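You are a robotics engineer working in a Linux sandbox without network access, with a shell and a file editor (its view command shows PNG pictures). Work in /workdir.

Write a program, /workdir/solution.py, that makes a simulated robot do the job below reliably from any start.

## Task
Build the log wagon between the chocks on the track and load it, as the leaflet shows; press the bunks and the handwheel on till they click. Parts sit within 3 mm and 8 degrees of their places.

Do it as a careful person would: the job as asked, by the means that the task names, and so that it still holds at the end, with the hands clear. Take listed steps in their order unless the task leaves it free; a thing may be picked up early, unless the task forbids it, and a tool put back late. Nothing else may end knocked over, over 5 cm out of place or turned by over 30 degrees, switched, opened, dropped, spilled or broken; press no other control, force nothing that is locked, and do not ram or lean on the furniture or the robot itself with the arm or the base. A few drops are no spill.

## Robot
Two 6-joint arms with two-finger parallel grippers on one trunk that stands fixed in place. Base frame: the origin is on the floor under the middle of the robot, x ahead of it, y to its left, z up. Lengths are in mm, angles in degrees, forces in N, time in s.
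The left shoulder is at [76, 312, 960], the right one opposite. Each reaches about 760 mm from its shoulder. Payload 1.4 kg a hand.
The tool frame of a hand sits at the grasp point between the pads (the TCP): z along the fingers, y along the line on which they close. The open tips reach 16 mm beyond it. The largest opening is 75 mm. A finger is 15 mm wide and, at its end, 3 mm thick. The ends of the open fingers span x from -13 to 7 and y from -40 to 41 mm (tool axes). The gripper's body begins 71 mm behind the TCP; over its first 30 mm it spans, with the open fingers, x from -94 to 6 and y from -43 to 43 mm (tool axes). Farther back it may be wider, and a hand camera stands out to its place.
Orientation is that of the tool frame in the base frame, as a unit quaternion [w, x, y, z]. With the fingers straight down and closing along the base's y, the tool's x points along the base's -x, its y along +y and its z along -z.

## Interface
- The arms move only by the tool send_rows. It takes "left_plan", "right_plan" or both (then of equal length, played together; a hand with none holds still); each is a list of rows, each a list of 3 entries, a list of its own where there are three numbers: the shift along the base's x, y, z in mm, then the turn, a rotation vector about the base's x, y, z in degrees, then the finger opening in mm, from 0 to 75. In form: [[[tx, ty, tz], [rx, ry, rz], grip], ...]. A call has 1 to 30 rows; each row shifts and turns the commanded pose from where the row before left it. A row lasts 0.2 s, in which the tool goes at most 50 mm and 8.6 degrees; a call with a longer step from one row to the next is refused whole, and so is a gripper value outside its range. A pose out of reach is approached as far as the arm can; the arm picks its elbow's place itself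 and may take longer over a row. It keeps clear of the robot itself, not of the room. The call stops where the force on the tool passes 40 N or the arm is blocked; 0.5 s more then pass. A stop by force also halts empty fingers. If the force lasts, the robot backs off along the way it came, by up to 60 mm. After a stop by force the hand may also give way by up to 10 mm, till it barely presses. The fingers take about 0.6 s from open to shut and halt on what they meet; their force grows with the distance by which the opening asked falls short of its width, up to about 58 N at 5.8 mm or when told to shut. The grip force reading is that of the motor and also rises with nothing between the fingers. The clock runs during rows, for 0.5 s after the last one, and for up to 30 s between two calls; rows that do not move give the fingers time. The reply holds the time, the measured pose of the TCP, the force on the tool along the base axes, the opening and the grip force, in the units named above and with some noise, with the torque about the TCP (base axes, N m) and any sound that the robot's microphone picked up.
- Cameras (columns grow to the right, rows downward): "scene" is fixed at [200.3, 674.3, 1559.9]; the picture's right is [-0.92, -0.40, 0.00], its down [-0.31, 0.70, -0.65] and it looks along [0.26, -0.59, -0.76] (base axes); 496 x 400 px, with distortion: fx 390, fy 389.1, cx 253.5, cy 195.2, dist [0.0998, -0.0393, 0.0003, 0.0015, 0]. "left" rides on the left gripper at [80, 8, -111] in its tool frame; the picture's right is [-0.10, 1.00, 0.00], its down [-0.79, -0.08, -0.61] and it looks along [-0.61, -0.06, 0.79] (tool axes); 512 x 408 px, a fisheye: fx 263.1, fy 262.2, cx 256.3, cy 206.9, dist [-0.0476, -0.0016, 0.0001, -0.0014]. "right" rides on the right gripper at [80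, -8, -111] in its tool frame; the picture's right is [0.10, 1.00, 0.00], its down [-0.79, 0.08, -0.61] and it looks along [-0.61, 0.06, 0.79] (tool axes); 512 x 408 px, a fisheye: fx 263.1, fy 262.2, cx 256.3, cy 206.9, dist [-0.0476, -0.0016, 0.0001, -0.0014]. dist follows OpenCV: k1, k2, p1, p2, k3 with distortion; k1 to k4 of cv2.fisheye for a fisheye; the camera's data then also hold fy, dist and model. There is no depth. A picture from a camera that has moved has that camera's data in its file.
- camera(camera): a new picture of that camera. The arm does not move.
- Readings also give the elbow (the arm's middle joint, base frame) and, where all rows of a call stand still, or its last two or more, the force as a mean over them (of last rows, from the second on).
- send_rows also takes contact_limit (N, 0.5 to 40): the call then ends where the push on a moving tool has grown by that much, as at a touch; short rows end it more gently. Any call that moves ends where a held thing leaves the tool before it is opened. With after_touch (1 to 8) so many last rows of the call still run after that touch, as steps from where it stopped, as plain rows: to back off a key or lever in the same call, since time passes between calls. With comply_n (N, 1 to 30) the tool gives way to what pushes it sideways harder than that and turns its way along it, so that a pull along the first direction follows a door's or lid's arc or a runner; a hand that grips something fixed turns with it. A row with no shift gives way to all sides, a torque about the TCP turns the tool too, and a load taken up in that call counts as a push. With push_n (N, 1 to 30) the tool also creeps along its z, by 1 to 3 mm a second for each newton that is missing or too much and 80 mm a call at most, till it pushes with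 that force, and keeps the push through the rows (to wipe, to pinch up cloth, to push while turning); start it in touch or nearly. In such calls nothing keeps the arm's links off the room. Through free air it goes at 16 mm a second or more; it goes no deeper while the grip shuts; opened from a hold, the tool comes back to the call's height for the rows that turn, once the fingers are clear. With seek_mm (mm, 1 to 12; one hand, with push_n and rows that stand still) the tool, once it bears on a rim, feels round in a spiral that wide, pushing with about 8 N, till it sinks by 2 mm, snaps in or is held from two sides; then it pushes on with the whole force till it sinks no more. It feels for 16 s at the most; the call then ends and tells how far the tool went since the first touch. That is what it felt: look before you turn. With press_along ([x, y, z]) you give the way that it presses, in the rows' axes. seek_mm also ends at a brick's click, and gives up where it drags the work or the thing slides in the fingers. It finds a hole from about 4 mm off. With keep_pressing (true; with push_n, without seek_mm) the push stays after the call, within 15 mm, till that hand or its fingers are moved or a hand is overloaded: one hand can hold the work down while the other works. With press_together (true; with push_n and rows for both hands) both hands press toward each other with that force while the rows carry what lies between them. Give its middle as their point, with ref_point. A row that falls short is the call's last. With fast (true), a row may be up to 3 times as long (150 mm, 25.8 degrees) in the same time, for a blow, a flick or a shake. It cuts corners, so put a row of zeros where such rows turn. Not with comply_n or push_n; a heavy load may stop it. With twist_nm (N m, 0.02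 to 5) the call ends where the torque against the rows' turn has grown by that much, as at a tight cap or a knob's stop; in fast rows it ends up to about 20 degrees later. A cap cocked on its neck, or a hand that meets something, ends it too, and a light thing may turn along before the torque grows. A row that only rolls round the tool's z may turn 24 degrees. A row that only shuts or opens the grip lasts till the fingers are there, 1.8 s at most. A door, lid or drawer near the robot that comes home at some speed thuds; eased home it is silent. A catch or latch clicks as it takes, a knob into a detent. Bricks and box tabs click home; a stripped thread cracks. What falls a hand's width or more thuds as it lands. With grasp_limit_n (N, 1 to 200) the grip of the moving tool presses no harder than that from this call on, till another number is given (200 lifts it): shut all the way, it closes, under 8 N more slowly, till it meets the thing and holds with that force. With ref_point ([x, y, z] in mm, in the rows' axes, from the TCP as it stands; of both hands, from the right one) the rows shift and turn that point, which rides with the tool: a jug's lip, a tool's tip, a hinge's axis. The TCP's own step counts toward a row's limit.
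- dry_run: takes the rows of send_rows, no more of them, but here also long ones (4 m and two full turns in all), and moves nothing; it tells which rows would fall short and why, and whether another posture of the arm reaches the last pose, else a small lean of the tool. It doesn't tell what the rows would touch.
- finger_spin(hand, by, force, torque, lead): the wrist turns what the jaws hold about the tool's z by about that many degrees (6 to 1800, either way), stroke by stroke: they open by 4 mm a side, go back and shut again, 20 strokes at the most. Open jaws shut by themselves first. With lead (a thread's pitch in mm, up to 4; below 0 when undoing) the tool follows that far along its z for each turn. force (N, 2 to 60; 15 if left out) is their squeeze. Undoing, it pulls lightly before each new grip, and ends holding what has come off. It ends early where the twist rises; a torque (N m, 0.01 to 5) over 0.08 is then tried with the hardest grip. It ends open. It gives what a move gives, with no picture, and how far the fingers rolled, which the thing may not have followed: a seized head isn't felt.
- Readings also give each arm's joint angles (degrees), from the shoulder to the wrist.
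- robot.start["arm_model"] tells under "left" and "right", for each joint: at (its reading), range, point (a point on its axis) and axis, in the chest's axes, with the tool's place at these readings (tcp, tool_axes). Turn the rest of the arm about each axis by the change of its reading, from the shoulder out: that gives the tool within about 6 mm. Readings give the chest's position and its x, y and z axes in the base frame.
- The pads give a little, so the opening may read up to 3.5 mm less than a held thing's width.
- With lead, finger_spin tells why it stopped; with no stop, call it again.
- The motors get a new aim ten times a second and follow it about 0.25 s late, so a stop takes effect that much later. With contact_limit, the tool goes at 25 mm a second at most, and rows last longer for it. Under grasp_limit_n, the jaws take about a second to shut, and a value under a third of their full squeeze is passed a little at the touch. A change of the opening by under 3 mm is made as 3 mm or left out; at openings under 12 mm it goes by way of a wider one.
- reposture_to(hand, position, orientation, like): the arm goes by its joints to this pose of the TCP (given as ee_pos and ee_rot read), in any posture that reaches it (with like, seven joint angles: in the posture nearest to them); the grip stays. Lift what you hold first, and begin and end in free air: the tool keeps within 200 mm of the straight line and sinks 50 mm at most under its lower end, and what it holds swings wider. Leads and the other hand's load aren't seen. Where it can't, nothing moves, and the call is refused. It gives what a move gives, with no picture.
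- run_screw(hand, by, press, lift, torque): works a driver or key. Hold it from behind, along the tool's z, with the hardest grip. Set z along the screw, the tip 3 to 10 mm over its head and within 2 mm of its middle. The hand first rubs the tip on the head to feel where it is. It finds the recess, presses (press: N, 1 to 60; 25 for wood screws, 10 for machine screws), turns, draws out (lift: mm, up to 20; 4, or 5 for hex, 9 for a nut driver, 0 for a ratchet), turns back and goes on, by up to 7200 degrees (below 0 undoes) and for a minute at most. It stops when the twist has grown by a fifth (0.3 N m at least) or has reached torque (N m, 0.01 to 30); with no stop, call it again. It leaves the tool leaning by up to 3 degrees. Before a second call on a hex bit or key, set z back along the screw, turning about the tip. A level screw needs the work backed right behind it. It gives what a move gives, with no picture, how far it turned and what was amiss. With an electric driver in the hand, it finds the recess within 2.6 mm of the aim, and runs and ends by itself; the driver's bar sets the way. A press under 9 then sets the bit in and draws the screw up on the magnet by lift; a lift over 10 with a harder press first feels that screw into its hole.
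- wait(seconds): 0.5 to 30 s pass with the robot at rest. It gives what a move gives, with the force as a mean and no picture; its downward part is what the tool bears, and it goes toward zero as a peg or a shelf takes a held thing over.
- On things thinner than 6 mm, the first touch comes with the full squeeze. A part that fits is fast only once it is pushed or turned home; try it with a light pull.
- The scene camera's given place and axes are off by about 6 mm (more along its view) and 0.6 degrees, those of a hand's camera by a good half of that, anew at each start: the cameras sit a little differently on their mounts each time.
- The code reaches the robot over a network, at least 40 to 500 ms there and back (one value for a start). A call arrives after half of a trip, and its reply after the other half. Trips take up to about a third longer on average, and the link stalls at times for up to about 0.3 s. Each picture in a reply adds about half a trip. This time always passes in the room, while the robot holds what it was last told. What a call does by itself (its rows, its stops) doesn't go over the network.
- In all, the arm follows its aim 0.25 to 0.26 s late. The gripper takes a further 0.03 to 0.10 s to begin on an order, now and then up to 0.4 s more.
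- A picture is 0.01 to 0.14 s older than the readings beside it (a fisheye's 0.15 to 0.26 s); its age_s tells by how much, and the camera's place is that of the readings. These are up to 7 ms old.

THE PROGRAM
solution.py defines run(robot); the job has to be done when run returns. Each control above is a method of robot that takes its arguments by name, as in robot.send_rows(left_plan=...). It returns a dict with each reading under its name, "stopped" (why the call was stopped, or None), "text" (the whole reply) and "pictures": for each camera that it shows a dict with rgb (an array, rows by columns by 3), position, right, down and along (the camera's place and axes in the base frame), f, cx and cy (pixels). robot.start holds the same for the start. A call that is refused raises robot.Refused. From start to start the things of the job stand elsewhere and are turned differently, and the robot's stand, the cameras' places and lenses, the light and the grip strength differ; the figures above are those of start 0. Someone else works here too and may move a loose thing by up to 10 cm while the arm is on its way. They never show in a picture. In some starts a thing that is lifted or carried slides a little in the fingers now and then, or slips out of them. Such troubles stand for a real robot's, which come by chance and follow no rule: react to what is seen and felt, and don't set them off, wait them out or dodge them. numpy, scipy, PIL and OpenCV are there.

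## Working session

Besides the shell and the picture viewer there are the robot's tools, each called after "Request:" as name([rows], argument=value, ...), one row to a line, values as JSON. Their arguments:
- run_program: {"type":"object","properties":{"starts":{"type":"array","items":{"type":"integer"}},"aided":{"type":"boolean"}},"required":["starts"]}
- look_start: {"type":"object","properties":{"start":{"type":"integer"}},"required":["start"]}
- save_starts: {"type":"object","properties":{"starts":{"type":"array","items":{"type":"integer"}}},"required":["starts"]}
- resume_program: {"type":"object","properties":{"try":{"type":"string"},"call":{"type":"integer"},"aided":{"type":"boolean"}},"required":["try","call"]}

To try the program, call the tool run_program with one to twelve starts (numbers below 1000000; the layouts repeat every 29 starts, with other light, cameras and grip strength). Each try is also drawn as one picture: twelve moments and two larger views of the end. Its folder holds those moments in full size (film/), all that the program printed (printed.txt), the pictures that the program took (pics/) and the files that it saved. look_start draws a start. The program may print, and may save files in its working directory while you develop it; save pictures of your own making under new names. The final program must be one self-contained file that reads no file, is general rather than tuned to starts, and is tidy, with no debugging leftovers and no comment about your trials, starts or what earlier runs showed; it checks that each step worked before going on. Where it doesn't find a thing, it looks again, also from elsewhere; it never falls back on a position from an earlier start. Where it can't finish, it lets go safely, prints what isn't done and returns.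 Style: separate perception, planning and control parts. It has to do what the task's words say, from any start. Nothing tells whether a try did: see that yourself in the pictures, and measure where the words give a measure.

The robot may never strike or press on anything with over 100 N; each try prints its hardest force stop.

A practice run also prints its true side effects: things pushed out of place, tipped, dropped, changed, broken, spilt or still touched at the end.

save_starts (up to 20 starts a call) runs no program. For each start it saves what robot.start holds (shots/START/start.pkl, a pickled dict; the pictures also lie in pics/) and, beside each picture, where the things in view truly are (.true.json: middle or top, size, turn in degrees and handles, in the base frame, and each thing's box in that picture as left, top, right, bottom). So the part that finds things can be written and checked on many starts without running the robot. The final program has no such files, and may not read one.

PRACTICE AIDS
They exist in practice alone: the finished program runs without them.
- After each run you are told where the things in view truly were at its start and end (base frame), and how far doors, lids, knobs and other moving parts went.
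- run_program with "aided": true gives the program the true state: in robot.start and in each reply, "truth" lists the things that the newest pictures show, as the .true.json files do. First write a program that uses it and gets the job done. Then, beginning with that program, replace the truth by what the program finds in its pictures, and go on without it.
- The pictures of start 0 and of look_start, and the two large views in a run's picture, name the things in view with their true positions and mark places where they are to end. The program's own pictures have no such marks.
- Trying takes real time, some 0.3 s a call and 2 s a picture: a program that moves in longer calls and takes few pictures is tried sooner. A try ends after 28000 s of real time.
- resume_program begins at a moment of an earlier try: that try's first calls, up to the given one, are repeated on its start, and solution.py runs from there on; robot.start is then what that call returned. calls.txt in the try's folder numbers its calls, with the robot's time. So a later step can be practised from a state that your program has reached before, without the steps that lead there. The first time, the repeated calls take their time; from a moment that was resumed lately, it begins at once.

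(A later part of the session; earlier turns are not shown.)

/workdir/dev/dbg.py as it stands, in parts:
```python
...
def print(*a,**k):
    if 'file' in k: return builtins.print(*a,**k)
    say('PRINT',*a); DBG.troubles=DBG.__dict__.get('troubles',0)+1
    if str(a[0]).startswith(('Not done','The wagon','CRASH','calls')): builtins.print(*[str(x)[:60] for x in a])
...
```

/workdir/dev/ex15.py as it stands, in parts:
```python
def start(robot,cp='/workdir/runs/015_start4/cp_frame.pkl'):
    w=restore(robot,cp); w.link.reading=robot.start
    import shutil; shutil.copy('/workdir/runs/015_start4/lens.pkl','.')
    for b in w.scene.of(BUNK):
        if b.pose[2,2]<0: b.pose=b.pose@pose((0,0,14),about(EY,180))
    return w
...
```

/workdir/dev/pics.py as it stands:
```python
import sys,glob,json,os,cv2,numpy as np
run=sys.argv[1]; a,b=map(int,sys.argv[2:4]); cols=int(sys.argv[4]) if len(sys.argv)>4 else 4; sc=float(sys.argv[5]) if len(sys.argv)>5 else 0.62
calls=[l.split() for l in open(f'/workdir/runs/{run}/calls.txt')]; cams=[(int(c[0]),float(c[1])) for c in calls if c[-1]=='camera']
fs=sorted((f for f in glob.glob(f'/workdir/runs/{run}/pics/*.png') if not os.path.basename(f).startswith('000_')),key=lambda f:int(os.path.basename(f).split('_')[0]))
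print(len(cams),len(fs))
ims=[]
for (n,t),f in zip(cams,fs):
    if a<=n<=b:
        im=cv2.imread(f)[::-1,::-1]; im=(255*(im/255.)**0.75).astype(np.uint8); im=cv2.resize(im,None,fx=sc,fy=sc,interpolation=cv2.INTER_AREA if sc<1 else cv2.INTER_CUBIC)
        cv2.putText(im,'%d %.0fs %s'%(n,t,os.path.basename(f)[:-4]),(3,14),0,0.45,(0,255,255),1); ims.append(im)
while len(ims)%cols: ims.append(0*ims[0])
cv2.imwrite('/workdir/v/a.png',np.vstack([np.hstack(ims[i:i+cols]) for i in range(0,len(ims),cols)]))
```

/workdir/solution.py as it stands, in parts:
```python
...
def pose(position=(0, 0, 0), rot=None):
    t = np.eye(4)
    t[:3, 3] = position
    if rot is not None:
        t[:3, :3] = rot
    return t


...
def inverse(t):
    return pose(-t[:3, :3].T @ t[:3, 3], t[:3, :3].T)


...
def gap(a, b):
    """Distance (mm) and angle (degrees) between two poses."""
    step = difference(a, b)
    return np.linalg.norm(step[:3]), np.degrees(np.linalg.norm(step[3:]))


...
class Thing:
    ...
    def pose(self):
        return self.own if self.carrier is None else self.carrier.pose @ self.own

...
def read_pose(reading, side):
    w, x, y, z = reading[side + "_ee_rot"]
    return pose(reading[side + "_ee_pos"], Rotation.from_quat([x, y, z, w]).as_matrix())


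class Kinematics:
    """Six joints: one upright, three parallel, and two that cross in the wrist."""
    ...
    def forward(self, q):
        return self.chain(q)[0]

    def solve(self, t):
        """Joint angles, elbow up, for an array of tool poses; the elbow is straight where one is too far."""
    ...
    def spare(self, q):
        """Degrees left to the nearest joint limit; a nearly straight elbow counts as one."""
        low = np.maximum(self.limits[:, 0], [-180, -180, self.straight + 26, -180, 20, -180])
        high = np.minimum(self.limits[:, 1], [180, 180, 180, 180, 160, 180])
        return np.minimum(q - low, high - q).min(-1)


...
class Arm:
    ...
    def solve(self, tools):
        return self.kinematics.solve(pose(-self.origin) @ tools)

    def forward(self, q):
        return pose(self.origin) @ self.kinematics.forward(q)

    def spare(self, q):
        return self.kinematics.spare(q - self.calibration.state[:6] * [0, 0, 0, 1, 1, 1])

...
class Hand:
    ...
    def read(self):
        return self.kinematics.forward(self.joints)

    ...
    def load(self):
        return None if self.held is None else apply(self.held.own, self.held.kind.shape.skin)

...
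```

View /workdir/v/a.png

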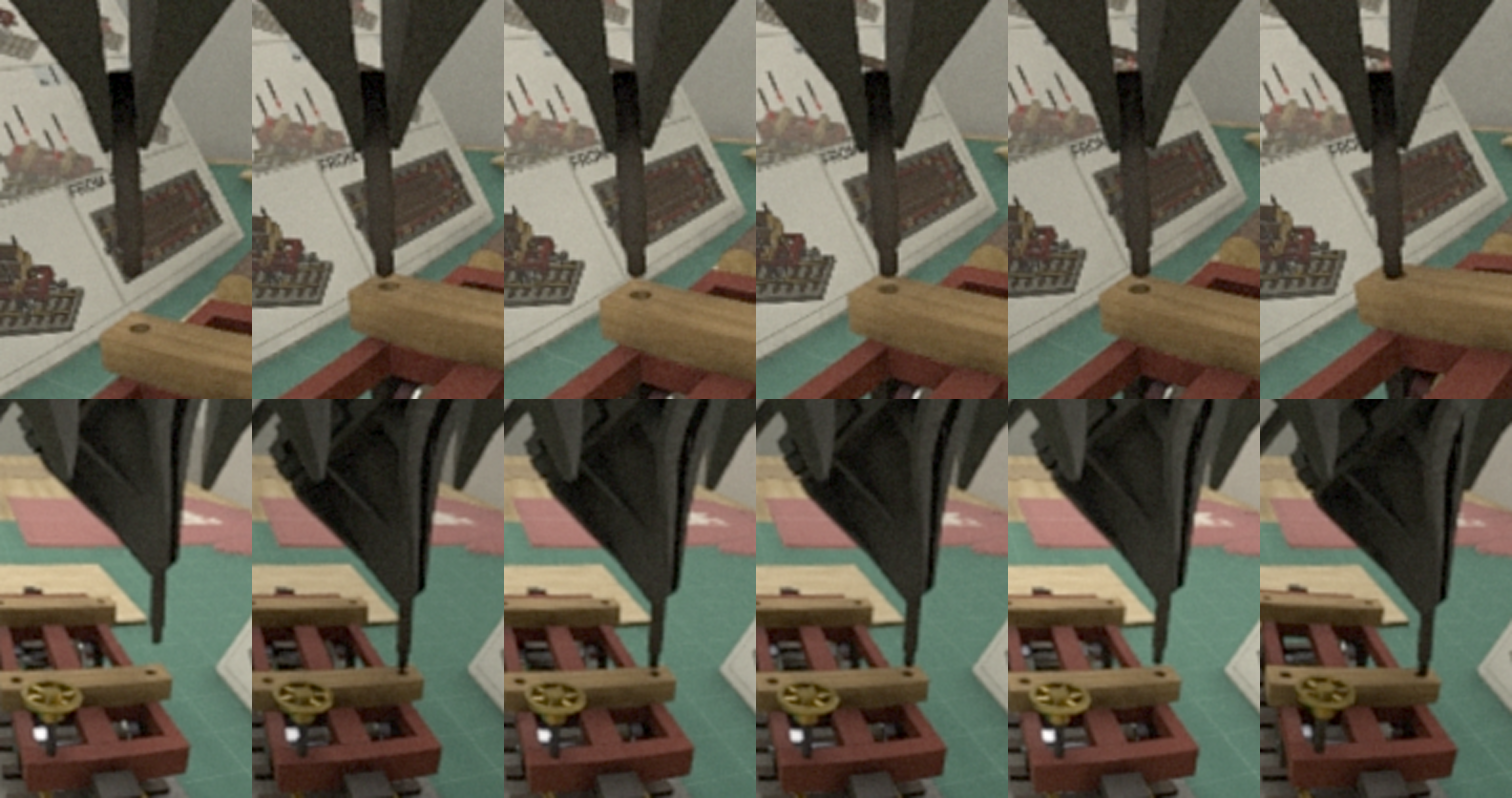

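```bash
cd /workdir && cat src/30_arm.py; cat dev/off.py | head -60
```

```text
# ======================================================================================================
# The arms' geometry, and how their true poses differ from their readings
# ======================================================================================================

JOINTS = [0, 1, 3, 4, 5, 6]


def read_pose(reading, side):
    w, x, y, z = reading[side + "_ee_rot"]
    return pose(reading[side + "_ee_pos"], Rotation.from_quat([x, y, z, w]).as_matrix())


class Kinematics:
    """Six joints: one upright, three parallel, and two that cross in the wrist."""

    def __init__(self, start, side):
        model = start["arm_model"][side]
        chest = pose(start["chest position"], np.array(start["chest axes"]).T)
        self.rest = np.array(model["at"])[JOINTS]
        self.limits = np.array(model["range"])[JOINTS]
        self.points = apply(chest, np.array(model["point"])[JOINTS])
        self.axes = unit(np.array(model["axis"])[JOINTS] @ chest[:3, :3].T)
        self.tool = chest @ pose(model["tcp"], np.array(model["tool_axes"]).T)
        self.tool[:3, :3] = Rotation.from_matrix(self.tool[:3, :3]).as_matrix()
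        self.wrist = self.points[5] + self.axes[5] * ((self.points[4] - self.points[5]) @ self.axes[5])
        self.plane = np.cross(self.axes[0], self.axes[1]) + 1j * self.axes[0]
        self.links = np.diff(self.points[1:4] @ self.plane)
        self.straight = self.rest[2] + np.degrees(np.angle(self.links[0] / self.links[1]))

    def chain(self, q):
        """Tool poses, and the joints' points and axes, for an array of joint angles."""
        q = np.radians(np.asarray(q, float) - self.rest)
        t = np.broadcast_to(np.eye(4), q.shape[:-1] + (4, 4))
        points, axes = [], []
        for k in range(6):
            points.append(t[..., :3, :3] @ self.points[k] + t[..., :3, 3])
            axes.append(t[..., :3, :3] @ self.axes[k])
            step = np.zeros(t.shape) + np.eye(4)
            step[..., :3, :3] = turns(self.axes[k], q[..., k])
            step[..., :3, 3] = self.points[k] - step[..., :3, :3] @ self.points[k]
            t = t @ step
        return t @ self.tool, np.stack(points, -2), np.stack(axes, -2)

    def forward(self, q):
        return self.chain(q)[0]

    def solve(self, t):
        """Joint angles, elbow up, for an array of tool poses; the elbow is straight where one is too far."""
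        def angle(axis, a, b):
            return np.arctan2(np.cross(a, b) @ axis, (a * b).sum(-1) - (a @ axis) * (b @ axis))

        up, normal, bend, roll = self.axes[[0, 1, 4, 5]]
        move = np.asarray(t) @ inverse(self.tool)
        wrist = move[..., :3, :3] @ self.wrist + move[..., :3, 3] - self.points[0]
        swing = angle(up, self.wrist - self.points[0], wrist)
        back = turns(up, -swing)
        wrist, rot = (back @ wrist[..., None])[..., 0] + self.points[0], back @ move[..., :3, :3]
        rest = angle(bend, normal, roll)
        flex = np.sign(rest) * np.arccos(np.clip(rot @ roll @ normal, -1, 1)) - rest
        pitch = angle(normal, turns(bend, flex) @ roll, rot @ roll)
        twist = angle(roll, bend, turns(bend, -flex) @ turns(normal, -pitch) @ rot @ bend)
        target = (wrist - turns(normal, pitch) @ (self.wrist - self.points[3]) - self.points[1]) @ self.plane
        a, b = self.links
        cosine = (np.abs(target) ** 2 - abs(a) ** 2 - abs(b) ** 2) / (2 * abs(a * b))
        elbow = np.angle(a / b) + np.arccos(np.clip(cosine, -1, 1))
        shoulder = np.angle(target / (a + b * np.exp(1j * elbow)))
        change = np.stack([swing, shoulder, elbow, pitch - shoulder - elbow, flex, twist], -1)
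        middle = self.limits.mean(1)
        return middle + wrapped(self.rest + np.degrees(change) - middle)

    def within(self, q):
        """The angles, kept inside the joints' limits and away from a straight elbow, where the arm is unsteady."""
        low, high = self.limits.T
        return np.clip(q, np.maximum(low + 0.5, [-999, -999, self.straight + 19, -999, -999, -999]), high - 0.5)

    def spare(self, q):
        """Degrees left to the nearest joint limit; a nearly straight elbow counts as one."""
        low = np.maximum(self.limits[:, 0], [-180, -180, self.straight + 26, -180, 20, -180])
        high = np.minimum(self.limits[:, 1], [180, 180, 180, 180, 160, 180])
        return np.minimum(q - low, high - q).min(-1)


class Calibration:
    """Learns, picture by picture, where an arm's camera truly is when the motors give a reading.

    The state holds the joints' offsets, their sag under gravity, the offset of the mat's coordinates,
    an error of the camera's mount, and a remainder that holds only near the present posture."""

    MASSES = (1.5, 1.0, 0.5, 0.4, 0.7)
    REMAINDER = np.r_[[1.0] * 3, np.radians([0.3] * 3)]
    ORIGIN = slice(12, 15)

    def __init__(self, kinematics):
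        self.kinematics, self.mount, self.posture = kinematics, np.eye(4), None
        self.state = np.r_[np.zeros(6), 0, 0.03, 0.08, 0.4, 0.6, 0, np.zeros(15)]
        spread = np.r_[0.5, 0.6, 0.45, 2.5, 2.2, 2.6, 0.01, 0.05, 0.07, 0.35, 0.9, 0.6, 20, 20, 2,
                       [0.5] * 3, np.radians([0.5] * 3), self.REMAINDER]
        self.covariance = np.diag(spread ** 2)

    @property
    def begun(self):
        return self.posture is not None

    def _gravity(self, tool, points, axes):
        centres = [*(points[1:4] + points[2:5]) / 2, points[5], apply(tool, (-45, 0, -90))]
        return np.array([sum(axes[j] @ np.cross(centres[k] - points[j], -9.81e-3 * self.MASSES[k] * EZ)
                             for k in range(max(j - 1, 0), 5)) for j in range(6)])

    def _near(self, q):
        return np.exp(-(np.linalg.norm(q - self.posture) / 45) ** 2) if self.begun else 1.0

    def _predict(self, read):
        """The camera's pose at a reading of the tool's pose, and its derivative by the state."""
        q = self.kinematics.solve(read)
        plain = self.kinematics.chain(q)
        load = self._gravity(*plain)
        tool, points, axes = self.kinematics.chain(q + self.state[:6] + self.state[6:12] * load)
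        camera = tool @ inverse(plain[0]) @ read @ self.mount @ nudged(np.eye(4), self.state[15:21])
        joints = np.radians(np.c_[np.cross(axes, camera[:3, 3] - points), axes].T)
        jacobian = np.c_[joints, joints * load, np.eye(6, 3), np.kron(np.eye(2), camera[:3, :3]), np.eye(6)]
        return nudged(shifted(camera, self.state[self.ORIGIN]), self._near(q) * self.state[21:]), jacobian

    def share_origin(self, other):
        """Takes over what the other arm has learnt of the mat's coordinates."""
        k = self.ORIGIN
        self.state[k], self.covariance[k, k] = other.state[k], other.covariance[k, k] + np.eye(3)

    def tool(self, read):
        return self._predict(read)[0] @ inverse(self.mount)

    def reading_for(self, tool):
        read = tool
        for _ in range(3):
            read = read @ inverse(self.tool(read)) @ tool
        return read

    def expect(self, read):
        """The camera's pose at this reading, with its covariance."""
        q = self.kinematics.solve(read)
        kept = 0.95 * self._near(q)
        self.state[21:] *= kept / 0.95
        self.covariance[21:] *= kept
        self.covariance[:, 21:] *= kept
        self.covariance[21:, 21:] += np.diag((1 - kept ** 2) * self.REMAINDER ** 2)
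        self.posture = q
        camera, jacobian = self._predict(read)
        return camera, jacobian @ self.covariance @ jacobian.T

    def learn(self, read, camera, covariance):
        """Takes in the camera's pose and its covariance, as they are once a picture has been fitted."""
        state, spread = self.state.copy(), self.covariance
        for _ in range(3):
            expected, jacobian = self._predict(read)
            before = jacobian @ spread @ jacobian.T
            gain = spread @ jacobian.T @ np.linalg.inv(before)
            self.state = state + gain @ (difference(camera, expected) + jacobian @ (self.state - state))
        values, vectors = np.linalg.eigh(before - covariance)
        self.covariance = spread - gain @ (vectors * np.maximum(values, 0)) @ vectors.T @ gain.T
exec(open('/workdir/dev/data.py').read())
exec(open('/workdir/dev/dbg.py').read())
sys.tracebacklimit=6
print=builtins.print
def say(*a): builtins.print(*a)
def checkpoint(w,name): pass
```

```bash
cd /workdir && cat src/40_paths.py src/42_grasps.py
```

```text
# ======================================================================================================
# Planning: room for the arm
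# ======================================================================================================

DOWN = np.diag([-1.0, 1.0, -1.0])
ARMS_APART = 26.0
PARKED = np.array([-28.0, 5, 104, 60, 90, 0])
PLINTH = box((-200, 166), both_ways(440), (0, 908))


def finger_spheres():
    """Rows of (x, distance from the pad's plane, z, radius, margin) that fill a finger."""
    rows, z = [], Fingers.Z[-1] - 1.2
    while z > Fingers.Z[0]:
        radius = np.interp(z, Fingers.Z, Fingers.THICK) / 2
        front, back = Fingers.FRONT - radius, np.interp(z, Fingers.Z, Fingers.BACK) + radius
        margin = np.interp(z, (-40, 8), (2.5, 0.5))
        rows += [(x, radius, z, radius, margin) for x in np.linspace(back, front, int((front - back) / radius / 2) + 2)]
        z -= 1.7 * radius
    return np.array(rows)


FINGER_SPHERES = finger_spheres()


class Arm:
    """An arm as the planner sees it: true joint angles, in the mat's coordinates."""

    def __init__(self, start, side):
        self.side = side
        self.kinematics = Kinematics(start, side)
        self.calibration = Calibration(self.kinematics)

    @property
    def origin(self):
        return self.calibration.state[Calibration.ORIGIN]

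    @property
    def mount(self):
        return self.calibration.mount

    @property
    def base(self):
        return self.kinematics.points[0] + self.origin

    def solve(self, tools):
        return self.kinematics.solve(pose(-self.origin) @ tools)

    def forward(self, q):
        return pose(self.origin) @ self.kinematics.forward(q)

    def spare(self, q):
        return self.kinematics.spare(q - self.calibration.state[:6] * [0, 0, 0, 1, 1, 1])

    def spheres(self, q, opening):
        """Spheres that fill the arm at an array of postures: centres, radii, and the margins they want."""
        tool, points, axes = self.kinematics.chain(q)
        fingers = [FINGER_SPHERES * [1, side, 1, 1, 1] + [0, side * opening / 2, 0, 0, 0] for side in SIDES]
        lens = self.mount[:3, 3]
        body = [(x, y, -80, 13, 2) for x in np.linspace(-82, -6, 4) for y in np.linspace(-34, 34, 5)]
        body += [(-44, 0, z, 33, 4) for z in (-110, -135, -160)] + [(-80, 0, -102, 20, 3)]
        body += [(*p, 6, 3) for p in np.linspace((-5, 0, -125), lens - 12 * self.mount[:3, 2], 7)[:-1]]
        body += [(*lens - 12 * self.mount[:3, 2], 17, 2)]
        hand = np.concatenate([*fingers, body])
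        centres = hand[:, :3] @ tool[..., :3, :3].swapaxes(-1, -2) + tool[..., None, :3, 3]
        links = [points[..., a, :] + share * (points[..., a + 1, :] - points[..., a, :])
                 for a in (1, 2) for share in np.linspace(0.2, 1, 5)]
        links += [points[..., 4, :], points[..., 4, :] - 30 * axes[..., 4, :]]
        return (np.concatenate([centres, np.stack(links, -2)], -2) + self.origin,
                np.r_[hand[:, 3], [44] * 10, 36, 36], np.r_[hand[:, 4], [8] * 12])

    def solids(self, q, opening):
        """The arm as an obstacle for the other one."""
        tool, points, axes = self.kinematics.chain(q)
        hand = union([Fingers(opening).body, box((-95, 8), both_ways(max(opening / 2 + 26, 47)), (-95, -60)),
                      cylinder((-44, 0, -90), (-44, 0, -200), 34),
                      box((-20, 104), self.mount[1, 3] + np.array([-16, 16]), (-138, -100))])
        links = [cylinder(points[k] - 40 * unit(points[k + 1] - points[k]),
                          points[k + 1] + 40 * unit(points[k + 1] - points[k]), 45) for k in (1, 2)]
        links.append(cylinder(points[4] + 30 * axes[4], points[4] - 70 * axes[4], 36))
        return (hand.at(tool) + union(links)).at(pose(self.origin))

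    def own_room(self, q):
        """Room between the hand and the robot's plinth and upper arm, which the robot judges by its readings."""
        tool, points, axes = self.kinematics.chain(q - self.calibration.state[:6])
        hand = np.array([(-44, 0, -110, 37), (-44, 0, -160, 37), (-80, 0, -102, 23), (0, 0, -20, 45), (0, 0, -70, 40),
                         (-82, -32, -80, 15), (-82, 32, -80, 15), (*self.mount[:3, 3] - 12 * self.mount[:3, 2], 19)])
        centres = hand[:, :3] @ tool[:, :3, :3].swapaxes(1, 2) + tool[:, None, :3, 3]
        centres = np.concatenate([centres, points[:, 3:5], (points[:, 4] - 30 * axes[:, 4])[:, None]], 1)
        shoulder, link = points[:, 1:2], points[:, 2:3] - points[:, 1:2]
        along = np.clip(((centres - shoulder) * link).sum(2) / (link * link).sum(2), -0.2, 1)
        to_link = np.linalg.norm(centres - shoulder - along[..., None] * link, axis=2) - 58
        to_plinth = PLINTH.distance(centres.reshape(-1, 3)).reshape(centres.shape[:2])
        return (np.minimum(to_link, to_plinth) - np.r_[hand[:, 3], 52, 44, 44]).min(1)

    def clearances(self, q, opening, groups, load=None):
        """Room (mm) beyond the margins at a list of postures: a row for the robot itself, and one for each group of solids.

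        load is points in the tool's axes."""
        centres, radii, margins = self.spheres(q, opening)
        need, own = radii + margins, self.own_room(q)
        rooms = np.full((len(groups), len(q)), 30.0)
        if load is not None:
            tools = self.forward(q)
            centres = np.concatenate([centres, load @ tools[:, :3, :3].swapaxes(1, 2) + tools[:, None, :3, 3]], 1)
            need = np.r_[need, np.zeros(len(load))]
        low, high = centres.min(0), centres.max(0)
        for batch, (room, solids) in itertools.product(np.array_split(np.argsort(need), 4), zip(rooms, groups)):
            a, b = low[batch].min(0), high[batch].max(0)
            near = solids.near((a + b) / 2, np.linalg.norm(b - a) / 2 + need[batch].max() + 30)
            distance = near.distance(centres[:, batch].reshape(-1, 3)).reshape(len(q), -1)
            np.minimum(room, (distance - need[batch]).min(1), out=room)
        return np.r_[[np.where(own < 0, own, 30.0)], rooms]

    def clearance(self, q, opening, obstacles, load=None):
        return self.clearances(q, opening, [obstacles], load).min(0)


def plan_path(arm, start, goal, opening, groups, load=None, roundabout=True):
    """Postures that lead from start to goal with room to spare, or None.

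    Near its ends the way may come as close to each group of obstacles as those ends do."""
    ends, sway = np.array([start, goal]), np.array([1, 1, 0.7, 0.5, 0.5, 0.4])
    end_rooms = arm.clearances(ends, opening, groups, load)[:, None]
    end_tools = arm.forward(ends)

    def roomy(q):
        away = np.linalg.norm(arm.forward(q)[:, None, :3, 3] - end_tools[:, :3, 3], axis=2)
        need = np.minimum((np.minimum(end_rooms, 0.5 * end_rooms) - 0.5 + 0.15 * away).min(2), 14)
        return (arm.clearances(q, opening, groups, load) >= need).all(0)

    def free(a, b):
        q = np.linspace(a, b, int(np.abs((b - a) * sway).max() / 1.5) + 2)
        return all(roomy(part).all() for part in (q[::5], q))

    if free(start, goal):
        return [goal]
    lifts = np.pad([(-4, -2, 4), (-9, 0, 4), (-16, 5, 4), (-25, 16, 0), (-38, 32, 0), (-55, 50, 0)], ((0, 0), (1, 2)))
    nodes = np.concatenate([*ends[:, None] + lifts, *(arm.solve(pose(height * EZ) @ end_tools) for height in (25, 60, 120))])
    scatter = np.random.default_rng(0).normal(size=(160, 6)) * np.linspace(4, 22, 160)[:, None] / sway
    for vias in (nodes, np.r_[nodes, np.resize(np.r_[ends, ends, nodes[4:8]], scatter.shape) + scatter])[:1 + roundabout]:
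        vias = vias[(arm.spare(vias) > -3) & (vias[:, 2] < 150)]
        route = shortest_route(np.concatenate([ends, vias[roomy(vias)] if len(vias) else vias]), sway, free)
        if route is not None:
            return route
    return None


def shortest_route(nodes, scale, free):
    """The nodes after the first on the shortest free way to the second, or None; legs are judged only when needed."""
    lengths = np.linalg.norm((nodes[:, None] - nodes) * scale, axis=2) + 3
    judged = {}
    for _ in range(300):
        before = csgraph.dijkstra(lengths, indices=1, return_predecessors=True)[1]
        if before[0] < 0:
            break
        route = [0]
        while route[-1] != 1:
            route.append(before[route[-1]])
        for a, b in zip(route, route[1:]):
            if (a, b) not in judged:
                judged[a, b] = judged[b, a] = free(nodes[a], nodes[b])
            if not judged[a, b]:
                lengths[a, b] = lengths[b, a] = 0
                break
        else:
            return list(nodes[route[1:]])
    return None


def parked(arm, room):
    """A posture in which the arm is folded up and swung as far aside as the room allows."""
    postures = PARKED + np.outer(np.arange(0, 41, 5), np.eye(6)[0])
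    return postures[np.argmax(arm.clearance(postures, 75, room) > 12)]


def plan_views(arm, target, opening, obstacles, distance, elevation, azimuths=(0,), fault=None):
    """Postures from which the camera sees the target from about one of those ways, the best first.

    Azimuth 0 is from the shoulder. fault tells what else speaks against a place of the camera."""
    bearing = np.degrees(np.arctan2(*(target - arm.base)[1::-1]))
    tools, costs = [], []
    asides = sorted({azimuth + aside for azimuth in azimuths for aside in (0, -20, 20, -40, 40)})
    slopes = [slope for slope in elevation - np.array([0, 10, 20, 32, -10, -20]) if 14 < slope < 86]
    for far, slope, aside in itertools.product((1.0, 1.17, 1.33, 1.5, 1.9, 2.4), slopes, asides):
        heading = about(EZ, bearing + aside)
        eye = target - far * distance * heading @ about(EY, slope) @ EX
        cost = 6 * (far - 1) + ((slope - elevation) / 16) ** 2 + (np.abs(aside - np.array(azimuths)).min() / 35) ** 2
        cost += fault(eye) if fault else 0
        for off in (12, 22, 32):
            rot = heading @ about(EY, slope - off - np.degrees(np.arcsin(arm.mount[2, 2]))) @ DOWN
            tools.append(pose(eye - rot @ arm.mount[:3, 3], rot))
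            costs.append(cost + ((off - 22) / 16) ** 2)
    q = arm.solve(np.array(tools))
    order = np.argsort(costs + (np.maximum(q[:, 0] - 45, 0) / 12) ** 2)
    order = order[(arm.spare(q[order]) > 8) & (q[order, 2] < 140)]
    for batch in np.array_split(order, len(order) // 12 + 1) if len(order) else ():
        yield from q[batch[(arm.clearance(q[batch], opening, obstacles) > 12) & (arm.own_room(q[batch]) > 8)]]
# ======================================================================================================
# Planning: grasps, and the way of a part to its place
# ======================================================================================================

HOVER = 28.0
DETOUR = 2.0
Site = collections.namedtuple("Site", "pose obstacles gap final", defaults=[False])
Hold = collections.namedtuple("Hold", "cost grip tool opening hover")
Transfer = collections.namedtuple("Transfer", "cost arm take put stage", defaults=[None])


def stretch_cost(arm, tools, leeway):
    """What it costs to have the tool at each pose and a little above it; infinite out of reach."""
    low, high = (arm.solve(pose(height * EZ) @ tools) for height in (0, 18))
    spare = np.minimum(arm.spare(low), arm.spare(high))
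    inward = np.maximum(low[:, 0] - 45, 0)
    beyond = np.maximum(-2 - spare, inward - 22).clip(0)
    reached = beyond <= leeway
    reached[reached] = arm.own_room(low[reached]) >= -leeway
    return np.where(reached, (np.maximum(16 - spare, 0) / 9) ** 2 + (inward / 12) ** 2 + 3 * beyond, np.inf)


class Holds:
    """All ways for one arm to hold a part at a site; their room is worked out only when it is asked for.

    The tool's poses that have been tried in vain cost more, and at last are left out.
    Leeway eases the demands on room and reach."""

    def __init__(self, arm, kind, site, ways, tried=(), leeway=0.0):
        self.arm, self.kind, self.site, self.ways, self.need = arm, kind, site, ways, -leeway
        tilts = kind.tilts if site.final else {}
        stances = site.pose @ np.array([*kind.symmetries, *tilts.values()])
        self.tools = stances @ np.reshape([grip.pose for grip in ways], (-1, 1, 4, 4))
        self.costs = np.full(self.tools.shape[:2], np.inf)
        upright = self.tools[..., 2, 2] < -0.3
        if upright.any():
            roll = np.degrees(np.arcsin(np.abs(self.tools[upright][:, 2, 1])))
            self.costs[upright] = stretch_cost(arm, self.tools[upright], 1.5 * leeway) + (roll / 22) ** 2
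        self.costs += np.r_[np.zeros(len(kind.symmetries)), (np.array(list(tilts)) / 3) ** 2]
        failures = sum(np.exp(-(((self.tools - tool) / [0.3, 0.3, 0.3, 25]) ** 2).sum((2, 3))) for tool in tried)
        self.costs += np.where(site.final or failures < 2.7, 3 * failures, np.inf)
        self.least = self.costs.min(1)
        self.obstacles = site.obstacles + kind.shape.body.at(site.pose)
        self.known = {}

    def best(self, k):
        """The best hold with the k-th grip, or None."""
        if k not in self.known:
            self.known[k] = self._search(k)
        return self.known[k]

    def offers(self, limit=np.inf, fitting=False):
        """Whether there is a hold that costs less than the limit."""
        return any(self.least[k] + self.ways[k].cost < limit and self.best(k) and self.best(k).cost + self.ways[k].cost < limit
                   for k in np.argsort(self.least) if self.ways[k].fitting or not fitting)

    def hover(self, tool):
        """How far the fingers rise from a hold to be clear of the part."""
        skin = apply(self.site.pose, self.kind.shape.skin) - apply(tool, PAD)
        return max(HOVER, skin[np.linalg.norm(skin[:, :2], axis=1) < 16, 2].max(initial=0) + 13)

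    def _search(self, k):
        order = np.argsort(self.costs[k])[:16]
        order = order[np.isfinite(self.costs[k, order])]
        grip, found = self.ways[k], None
        if not len(order):
            return None
        for play in {self.site.gap, min(self.site.gap, 3.5), 2.0}:
            opening, tools = max(min(grip.width + 2 * play, 75), 12.5), self.tools[k, order]
            costs = self.costs[k, order] + 0.3 * (self.site.gap - play) + (play < 3)
            if found is not None and costs.min() > found.cost:
                continue
            rooms = self.arm.clearance(self.arm.solve(tools), opening, self.obstacles)
            costs += (np.maximum(2.5 - rooms, 0) / 2) ** 2 + 4 * np.maximum(-rooms, 0)
            for j in np.argsort(costs):
                if rooms[j] < self.need or found is not None and costs[j] > found.cost:
                    continue
                hover = self.hover(tools[j])
                way = [shifted(tools[j], way_out(tools[j]) * height) for height in (7, 15, hover)]
                if self.arm.clearance(self.arm.solve(np.array(way)), opening, self.obstacles).min() >= self.need:
                    found = Hold(costs[j], grip, tools[j], opening, hover)
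        return found


def pairings(takes, puts, fitting):
    """The least that each grip of each arm can cost at two sites, as (cost, grip's number, holds, holds)."""
    return [(cost, k, take, put) for take in takes for put in puts if take.arm is put.arm
            for k, cost in enumerate(take.least + put.least + [grip.cost for grip in take.ways])
            if cost < np.inf and (take.ways[k].fitting or not fitting)]


def best_transfer(options, limit=np.inf):
    """The cheapest of the pairings that has room at both sites, or None."""
    best = None
    for least, k, takes, puts in sorted(options, key=lambda option: option[0]):
        if least >= limit:
            break
        if puts.best(k) and takes.best(k):
            cost = takes.ways[k].cost + takes.best(k).cost + puts.best(k).cost
            if cost < limit:
                best, limit = Transfer(cost, takes.arm, takes.best(k), puts.best(k)), cost
    return best


def stages(kind, spots, obstacles):
    """Ways to set a part down on the mat at one of the spots, clear of the obstacles."""
    for spot, rest in itertools.product(spots, kind.rests):
        seen = []
        for yaw in range(0, 360, 30):
            released, settled = (flat_pose(*spot, MAT_Z, yaw) @ t for t in rest)
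            if all(gap(kind.nearest(released, other), other)[1] > 5 for other in seen):
                seen.append(released)
                if obstacles.distance(apply(settled, kind.shape.skin)).min() > 14:
                    yield Rest(released, settled)


def as_it_lies(part):
    """The part's kind with rough grips, which pinch it whichever way it is turned, and with its present rest."""
    kind, hull = copy.copy(part.kind), apply(part.pose, part.kind.shape.hull) - part.centre
    kind.symmetries, kind.axis, kind.grips = np.eye(4)[None], None, []
    kind.rests = [Rest(kind.lying(part.pose[:3, :3], 2), kind.lying(part.pose[:3, :3]))]
    for closing in turns(EZ, np.radians(range(0, 360, 15))) @ EY:
        low, high = np.sort(hull @ closing)[[0, -1]]
        middle = part.centre + closing * (low + high) / 2
        points = middle + np.outer((0, 2.5, 4.5), EZ)
        ways = grips(high - low, closing, -EZ, points, LEANS, fitting=False, cost=(high - low) / 10)
        kind.grips += [grip._replace(pose=inverse(part.pose) @ grip.pose, rough=True) for grip in ways if grip.width < 62]
    return kind


class Route:
    """Plans how a part gets from where it lies to its place: at once, or by way of the mat."""

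    def __init__(self, arms, part, kind, goal, scene, tried):
        self.arms, self.part, self.kind, self.scene, self.tried = arms, part, kind, scene, tried
        self.obstacles = scene.room + scene.solids(part)
        self.takes, self.puts = self.holds(part.pose, 8), [] if goal is None else self.holds(goal, 4, True)

    def holds(self, t, play, final=False):
        site = Site(t, self.obstacles, play, final)
        return [Holds(arm, self.kind, site, self.kind.grips, self.tried, 1.0 * final) for arm in self.arms]

    def stages(self, topple):
        found = stages(self.kind, self.scene.free_spots(self.part), self.scene.solids(self.part))
        return [stage for stage in found if topple or np.array_equal(*stage)]

    def direct(self, limit=np.inf):
        return best_transfer(pairings(self.takes, self.puts, True), limit)

    def staged(self, limit=np.inf):
        """The first transfer of the best way by the mat, with the cost of both."""
        options, best = [], None
        for stage in self.stages(False) if self.can_put(limit) and self.can_take() else ():
            holds = self.holds(stage.settled, 6)
            legs = pairings(self.takes, holds, False), pairings(holds, self.puts, True)
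            if all(legs):
                options.append(([min(option[0] for option in leg) for leg in legs], legs, stage))
        for least, legs, stage in sorted(options, key=lambda option: sum(option[0]))[:24]:
            first = sum(least) < limit and best_transfer(legs[0], limit - least[1])
            second = first and best_transfer(legs[1], limit - first.cost)
            if second:
                best = first._replace(cost=first.cost + second.cost, stage=stage)
                limit = best.cost - 0.5
        return best

    def can_take(self):
        return any(takes.offers() for takes in self.takes)

    def can_put(self, limit=np.inf):
        return any(puts.offers(limit, True) for puts in self.puts)

    def nearer(self):
        """A transfer to the mat that leaves the part as upright as it can be, and where there are many ways to take it."""
        options = []
        for stage in self.stages(True) if self.can_take() else ():
            leg = pairings(self.takes, self.holds(stage.released, 3), False)
            if leg:
                ways = sum((holds.least < 6).sum() for holds in self.holds(stage.settled, 6))
                cost = min(option[0] for option in leg) + 12 * (1 - stage.settled[2, 2]) - 3 * np.log1p(ways)
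                options.append((cost, leg, stage))
        for _, leg, stage in sorted(options, key=lambda option: option[0])[:40]:
            first = best_transfer(leg)
            if first:
                return first._replace(stage=stage)
        return None


def plan_release(arm, part, width, t, obstacles, final=False):
    """How an arm can have the part that it holds at a pose and let go of it there, or None."""
    return Holds(arm, part.kind, Site(t, obstacles, 7, final), [Grip(inverse(part.own), width, 0.0, True)], leeway=2.6).best(0)


def plan_putting_away(arm, part, width, scene):
    """A stage on which an arm can let go of the part that it holds: upright, or else just as it is held."""
    spots, others = scene.free_spots(part), scene.solids(part)
    options = sorted(stages(part.kind, spots, others), key=lambda stage: -stage.released[2, 2])
    options += [Rest(*[flat_pose(*spot, MAT_Z) @ part.kind.lying(part.pose[:3, :3], 5)] * 2) for spot in spots]
    holds = ((plan_release(arm, part, width, stage.released, scene.room + others), stage) for stage in options)
    best = min(itertools.islice((pair for pair in holds if pair[0]), 6), key=lambda pair: pair[0].cost, default=None)
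```

Request:
save_starts(starts=[164,152])

```text
shots/164: start.pkl, pics/000_scene.true.json, pics/000_right.true.json, pics/000_left.true.json
shots/152: start.pkl, pics/000_scene.true.json, pics/000_right.true.json, pics/000_left.true.json
```

```bash
cd /workdir && cat > /tmp/a.py <<'P'
exec(open('/workdir/solution.py').read())
import json,pickle,glob
np.set_printoptions(precision=2,suppress=True,linewidth=200)
st=pickle.load(open('shots/164/start.pkl','rb'))
K=Kinematics(st,'left'); print(K.limits.T,K.straight)
pic=st['pictures']['left']; 
def P(d): return pose(d['position'],Rotation.from_matrix(np.array([d['right'],d['down'],d['along']]).T).as_matrix())
mount=inverse(read_pose(st,'left'))@P(pic)
for n in (734,737,745,759,767,783,787):
    d=json.load(open(f'runs/071_start164/pics/{n}_left.json')); t=P(d)@inverse(mount); q=K.solve(t); print(n,t[:3,3],q,'spare %.1f'%K.spare(q),np.array(gap(K.forward(q),t)))
P
python /tmp/a.py; cat src/24_scene.py
```

```text
[[-148.  -88.    2.  -88.    2. -118.]
 [ 173.  118.  175.   88.  178.  118.]] 13.739849148934852
734 [609.93  -5.75 919.41] [ 25.35  51.85  55.5   24.19  71.48 -16.6 ] spare 15.8 [0.05 0.  ]
737 [610.73  -2.76 904.48] [ 24.94  53.05  56.17  23.27  71.14 -15.98] spare 16.4 [0.05 0.  ]
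745 [610.21  -7.25 905.3 ] [ 25.57  55.29  50.78  28.12  71.94 -16.58] spare 11.0 [0.05 0.  ]
759 [610.99  -7.74 906.32] [ 25.54  55.14  51.08  27.54  71.83 -16.32] spare 11.3 [0.05 0.  ]
767 [611.07  -8.62 908.82] [ 25.98  56.99  46.11  32.15  73.03 -17.27] spare 6.4 [0.05 0.  ]
783 [615.38 -10.17 900.72] [ 25.97  56.6   49.58  27.43  73.09 -17.57] spare 9.8 [0.05 0.  ]
787 [596.01  -0.38 854.19] [ 25.23  67.62  33.39  44.92  70.66 -16.57] spare -6.3 [0.05 0.  ]
# ======================================================================================================
# Perception: what is known of the room
# ======================================================================================================

FIXED = (0.15, 0.15, 0.15, 0.05, 0.05, 0.05)
RESTING = (3, 3, 0.7, 1.5, 1.5, 6)
SEATED = (1.0, 1.0, 0.5, 0.5, 0.5, 1.0)
GRASPED = (0.8, 0.8, 0.4, 1.5, 1.0, 3)
IN_HAND = (0.25, 0.4, 0.7, 1.0, 0.8, 1.0)
SLID = (1.5, 0.5, 5, 2, 10, 2)
LET_GO = (2.5, 2.5, 2, 4, 4, 5)
LAID = (2.0, 2.5, 0.4, 0.4, 0.4, 1.5)
PUSHED = (5, 5, 0.7, 1.5, 1.5, 14)
NEAREST_X = 245.0


def staying(first, prior):
    """A merit for fits that slightly favours those near a first pose."""
    return lambda fit: fit.support - min(0.002 * difference(fit.pose, first) @ prior @ difference(fit.pose, first), 0.05)


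class Scene:
    """The things, the latest views of them, and the parts of the room that the arms keep out of."""

    def __init__(self):
        self.things, self.views, self.origin = [], collections.deque(maxlen=16), None
        self.mat, self.headroom, self.wall = np.zeros((0, 3)), 108.0, -440.0

    @property
    def room(self):
        return self.table + self.walls

    @property
    def table(self):
        """The table, with headroom above it while there are things on it that have not been found."""
        return box((150, 1500), (-1200, 1200), (600, MAT_Z + self.headroom))

    @property
    def walls(self):
        """The wall to the right, and all that may hold a leaflet not yet found."""
        wall = box((-500, 1500), (-1500, self.wall), (0, 1800))
        return wall if self.of(LEAFLET) else wall + box((570, 1500), (-300, 330), (600, 1050))

    def of(self, *kinds):
        return [thing for thing in self.things if thing.kind in kinds]

    def solids(self, *but):
        """The solids of all things but these and what rides on them."""
        return union(thing.solids for thing in self.things if not any(thing.rides_on(other) for other in but))

    def screens(self, thing):
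        return union(other.solids for other in self.things if other is not thing).near(thing.centre, 240)

    def shows(self, thing, views):
        """Whether one of the views shows a fair part of a thing."""
        return any(len(visible_lines(thing.kind.shape, thing.pose, view, self.screens(thing))[0]) > 15 for view in views)

    def bare_mat(self, xs, ys):
        """A grid of spots about the track's middle, and which of them the views show as bare mat."""
        x, y = self.of(TRACK)[0].pose[:2, 3]
        grid = np.stack(np.meshgrid(x + xs, y + ys, [MAT_Z]), -1)[:, :, 0]
        return grid, evidence(list(self.views), grid.reshape(-1, 3), "mat")[0].reshape(grid.shape[:2]) > 0.3

    def map_wall(self):
        """The wall stands just beyond where the mat is last seen."""
        grid, bare = self.bare_mat(np.arange(-220, 200, 10), np.arange(-900, -300, 5))
        self.wall = grid[bare.mean(1) > 0.15, 0, 1].min(initial=self.wall + 12) - 12

    def map_mat(self):
        """Notes the spots before the track round which the views show bare mat, but for those too near the trunk."""
        grid, bare = self.bare_mat(np.arange(-300, -50, 10), np.arange(-220, 221, 10))
        margins = ndimage.distance_transform_edt(np.pad(ndimage.binary_closing(bare), 1))[1:-1, 1:-1]
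        self.mat = grid[(margins >= 4) & (grid[..., 0] > NEAREST_X)]

    def free_spots(self, part, count=7):
        """Some spots of bare mat, well apart from all things but this one."""
        room = self.solids(part).distance(self.mat)
        spots = self.mat[room > min(0.6 * room.max(initial=0), 0.5 * part.kind.radius + 35)]
        return [spots.mean(0)[:2], *thinned(spots, count - 1)[:, :2]] if len(spots) else []

    def pick_square(self, view):
        """Moves a view by whole squares of the mat's grid, which all look alike, to where it fits the track."""
        def merit(step):
            fits = (fit_shape(TRACK.shape, shifted(track.pose, -step), [view], spread_prior(RESTING)) for track in self.of(TRACK))
            return sum(fit.support + 0.3 * paint_score(TRACK, fit.pose, [view]) for fit in fits) - 0.04 * step.any()

        view.pose = shifted(view.pose, max(GRID * np.array(list(itertools.product((0, -1, 1), (0, -1, 1), [0]))), key=merit))

    def adjust(self, priors, views):
        """Fits the things and the views together, with the help of the landmarks that the views show."""
        landmarks = [thing for thing in self.of(*LANDMARKS)
                     if min(thing.solids.distance(np.array([view.pose[:3, 3] for view in views]))) < 260]
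        priors = {thing: spread_prior(FIXED) for thing in landmarks} | priors
        if priors:
            adjust(priors, views, {thing: self.screens(thing) for thing in priors})

    def follow(self, thing, views, spread, expected=()):
        """The best fit of a thing near where it was, and the prior that holds it there.

        Where it may be expected, it is taken to be unless that fits worse."""
        if spread is IN_HAND:
            return self.follow_held(thing, views)
        prior, screens, first = spread_prior(spread), self.screens(thing), thing.pose
        loose = np.array(spread) * [1, 1, 1, *[np.pi / 180] * 3] * (np.array(spread) >= [2, 2, 2, 4, 4, 4])
        guesses = [first, *slides(thing.kind, first, (0.1, 0.2, 0.35) if thing.kind is LOG and loose.any() else ())]
        guesses += [nudged(first, size * step) for step in np.diag(loose) if step.any() for size in (-2.5, -1, 1, 2.5)]
        fit = best_fit(thing.kind.shape, guesses, views, prior, screens, staying(first, prior), first)
        if len(expected) and (loose.any() or fit.support < 0.75):
            other = best_fit(thing.kind.shape, expected, views, spread_prior(SEATED), screens, lambda fit: fit.support)
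            if other.support > fit.support - 0.08 * loose.any():
                return other, spread_prior(SEATED)
        return fit, prior

    def take_along(self, place):
        """Moves the landmark under a place along with the part that has left it, if the views bear that out."""
        landmark, part, kept = place.below.part, place.part, place.part.pose
        along = part.kind.nearest(kept, place.over()) @ inverse(place.own)
        guess = flat_pose(*along[:2, 3], landmark.pose[2, 3], yaw_of(along))
        landmark.pose = self.follow(landmark, best_views(self.views, part.centre), FIXED, [guess])[0].pose
        part.pose = kept

    def follow_held(self, thing, views):
        """As follow. A thing is taken to keep its place in the fingers unless it fits clearly better slid or swung."""
        tool, first, screens = thing.carrier.tool, thing.pose, self.screens(thing)
        closing, up, pad = tool[:3, 1], way_out(tool), pose(apply(tool, PAD))
        grip = pose(pad[:3, 3] - first[:3, 3], np.array([np.cross(closing, up), closing, up]).T)
        firm, loose = spread_prior(IN_HAND, grip), spread_prior(SLID, grip)
        kept = fit_shape(thing.kind.shape, first, views, firm, screens=screens)
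        if kept.support > 0.8:
            return kept, firm
        swung = [pad @ spun(closing, angle) @ inverse(pad) @ first for angle in (0, -5, 5, -12, 12, -25, 25)]
        guesses = [shifted(t, -drop * up) for t in swung for drop in (0, 4, 9)]
        guesses += [shifted(first, grip[:3, :3] @ step) for step in ((-3, 0, 0), (3, 0, 0), (0, 0, 3), (0, 0, 7))]
        slid = best_fit(thing.kind.shape, guesses, views, loose, screens, staying(first, loose), first)
        return (slid, firm) if slid.support > kept.support + 0.07 else (kept, firm)
```

```bash
cd /workdir && awk '$2>640 && $2<960' runs/071_start152/calls.txt | awk '{printf "%s:%s:%s ", $1,$2,substr($4,1,1)}' | fold -w 200; echo; python dev/pics.py 071_start152 $(awk '$2>700{print $1; exit}' runs/071_start152/calls.txt) $(awk '$2>925{print $1; exit}' runs/071_start152/calls.txt) 6 0.5
```

```text
354:641.2:s 355:642.4:s 356:643.8:s 357:645.0:s 358:647.5:s 359:649.1:s 360:649.3:c 361:651.9:s 362:652.1:c 363:654.4:s 364:655.6:s 365:656.7:s 366:657.9:s 367:660.3:s 368:661.8:s 369:662.0:c 370:668.
6:s 371:674.9:s 372:675.2:c 373:675.5:c 374:678.5:s 375:678.8:c 376:679.1:c 377:681.0:s 378:682.2:s 379:683.4:s 380:684.5:s 381:685.6:s 382:686.8:s 383:687.9:s 384:689.1:s 385:690.2:s 386:691.4:s 387:
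692.6:s 388:693.8:s 389:694.9:s 390:695.1:c 391:695.5:c 392:697.4:s 393:698.6:s 394:699.7:s 395:700.9:s 396:701.1:c 397:701.5:c 398:703.5:s 399:705.5:s 400:705.7:c 401:706.1:c 402:713.0:s 403:717.6:s 
404:717.8:c 405:721.4:s 406:721.7:c 407:727.4:s 408:727.7:c 409:735.4:s 410:741.0:s 411:741.3:c 412:744.0:s 413:747.3:s 414:747.6:c 415:749.0:s 416:750.4:s 417:750.6:c 418:752.7:s 419:752.9:c 420:755.
4:s 421:764.0:s 422:770.7:s 423:773.8:s 424:774.1:c 425:776.8:s 426:777.0:c 427:778.6:s 428:779.9:s 429:782.1:s 430:782.3:c 431:786.1:s 432:786.3:c 433:790.2:s 434:790.5:c 435:796.3:s 436:796.5:c 437:
806.0:s 438:807.6:s 439:813.8:s 440:814.0:c 441:815.9:s 442:817.7:s 443:817.9:c 444:819.4:s 445:820.6:s 446:821.8:s 447:822.9:s 448:824.2:s 449:824.5:c 450:826.4:s 451:826.6:c 452:834.2:s 453:835.8:s 
454:841.5:s 455:841.7:c 456:842.1:c 457:845.4:s 458:852.3:s 459:856.7:s 460:860.3:s 461:860.5:c 462:863.4:s 463:863.7:c 464:868.2:s 465:868.4:c 466:888.1:s 467:895.0:s 468:901.4:s 469:901.7:c 470:904.
2:s 471:904.5:c 472:906.0:s 473:907.2:s 474:908.4:s 475:909.5:s 476:910.8:s 477:912.8:s 478:913.0:c 479:919.5:s 480:923.6:s 481:923.8:c 482:927.6:s 483:927.9:c 484:933.6:s 485:933.9:c 486:937.0:s 487:
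943.8:s 488:945.2:s 489:945.5:c 490:947.6:s 491:949.5:s 492:949.7:c 493:951.2:s 494:952.4:s 495:953.7:s 496:955.5:s 497:957.5:s 
236 236
```

View /workdir/v/a.png

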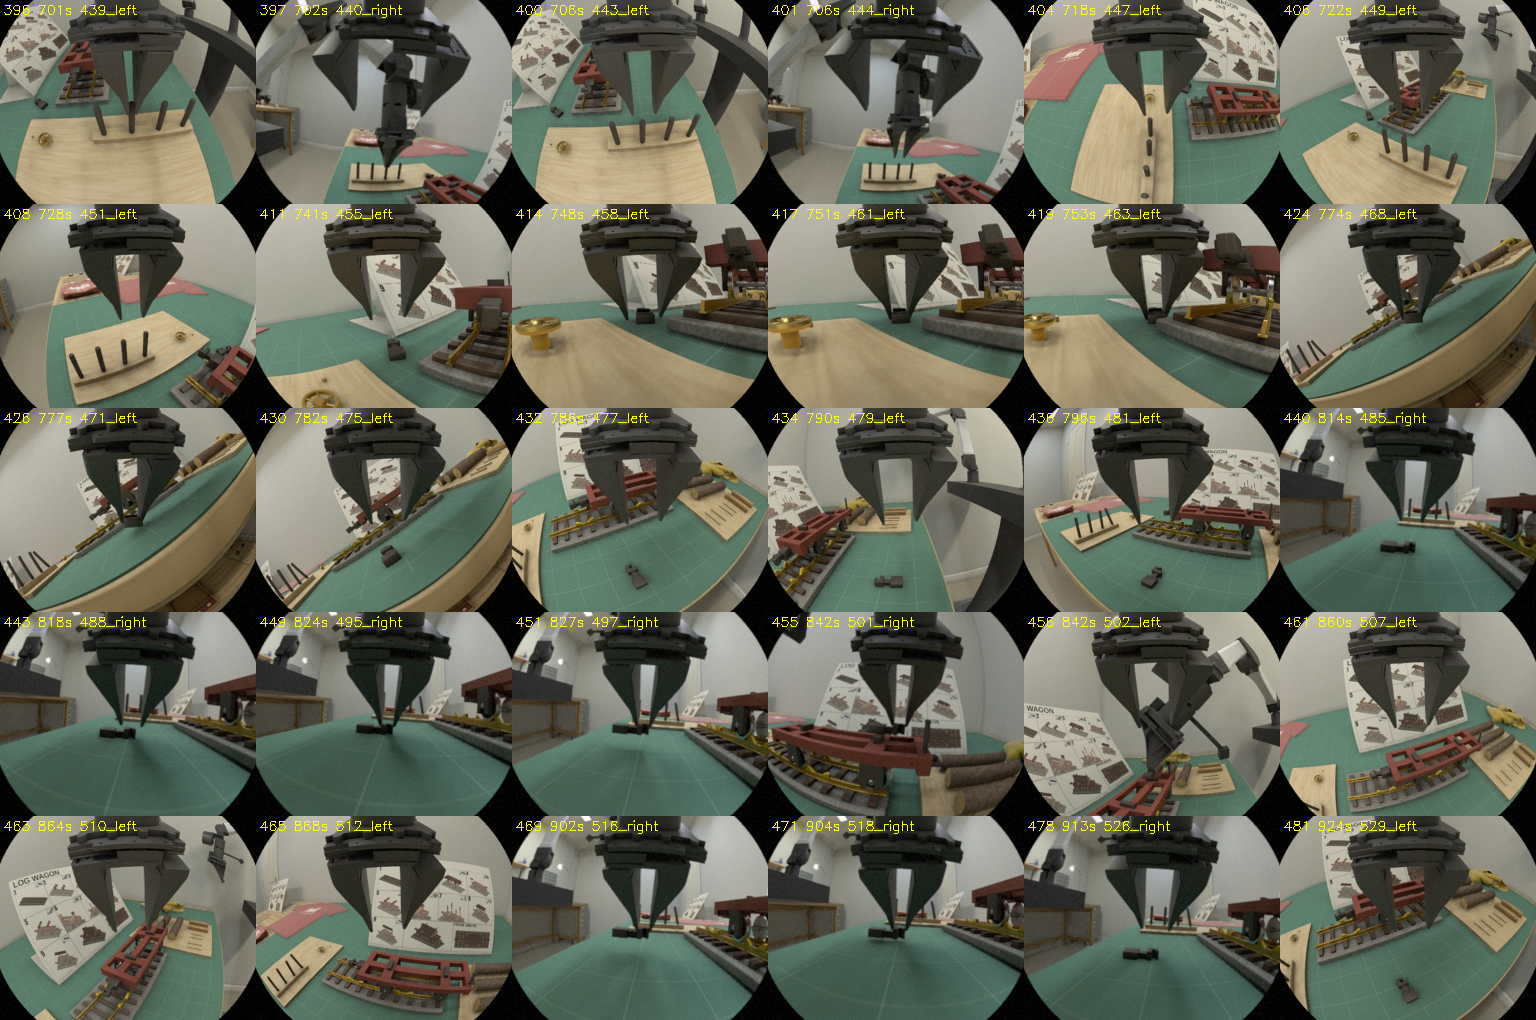

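```bash
cd /workdir && python dev/pics.py 071_start152 404 432 4 0.78; cat > /tmp/a.py <<'P'
exec(open('/workdir/solution.py').read())
import json,pickle,glob
np.set_printoptions(precision=2,suppress=True,linewidth=200)
st=pickle.load(open('shots/152/start.pkl','rb'))
K=Kinematics(st,'left'); print(K.limits.T,K.straight)
pic=st['pictures']['left']; 
def P(d): return pose(d['position'],Rotation.from_matrix(np.array([d['right'],d['down'],d['along']]).T).as_matrix())
mount=inverse(read_pose(st,'left'))@P(pic)
for n in (451,455,458,461,463,468,471,475):
    d=json.load(open(f'runs/071_start152/pics/{n}_left.json')); t=P(d)@inverse(mount); q=K.solve(t); print(n,t[:3,3],t[:3,2],t[:3,1],q,'spare %.1f'%K.spare(q),'cam',P(d)[:3,3])
P
python /tmp/a.py
```

```text
236 236
[[-148.  -88.    2.  -88.    2. -118.]
 [ 173.  118.  175.   88.  178.  118.]] 13.780034770117709
451 [499.73 344.35 870.6 ] [ 0.16  0.46 -0.87] [-0.91  0.4   0.04] [ -0.34  34.97  84.11  50.06 117.41  62.65] spare 37.9 cam [443.1 232.4 928. ]
455 [683.94 287.83 797.04] [ 0.62 -0.36 -0.7 ] [0.54 0.84 0.04] [ -3.07  64.31  56.31  18.96  67.18 -28.01] spare 16.5 cam [573.3 367.7 817.4]
458 [678.83 276.47 752.32] [ 0.59 -0.41 -0.7 ] [ 0.53  0.85 -0.05] [ -3.05  69.64  56.22  14.92  64.03 -24.6 ] spare 16.4 cam [568.5 357.2 770.9]
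461 [680.94 274.84 754.17] [ 0.6  -0.41 -0.69] [ 0.53  0.84 -0.05] [ -3.02  69.61  56.27  14.19  63.57 -24.43] spare 16.5 cam [570.7 356.1 770.9]
463 [667.12 267.94 758.73] [ 0.55 -0.44 -0.71] [ 0.54  0.84 -0.1 ] [ -2.79  68.14  56.87  18.35  62.34 -23.76] spare 17.1 cam [558.8 350.7 780. ]
468 [406.75 133.96 768.43] [ 0.78  0.28 -0.55] [0.02 0.88 0.47] [ 43.24  35.66 130.11 -20.26 137.7   12.51] spare 22.3 cam [269.4 142.3 778.5]
471 [419.3  148.39 764.01] [ 0.81  0.31 -0.5 ] [0.02 0.84 0.54] [ 41.54  38.91 130.54 -27.75 140.     5.23] spare 20.0 cam [281.8 158.  770.2]
475 [421.74 131.15 788.78] [ 0.81  0.3  -0.49] [0.01 0.84 0.54] [ 43.49  35.13 127.66 -20.48 141.34   7.12] spare 18.7 cam [284.2 141.2 792.9]
```

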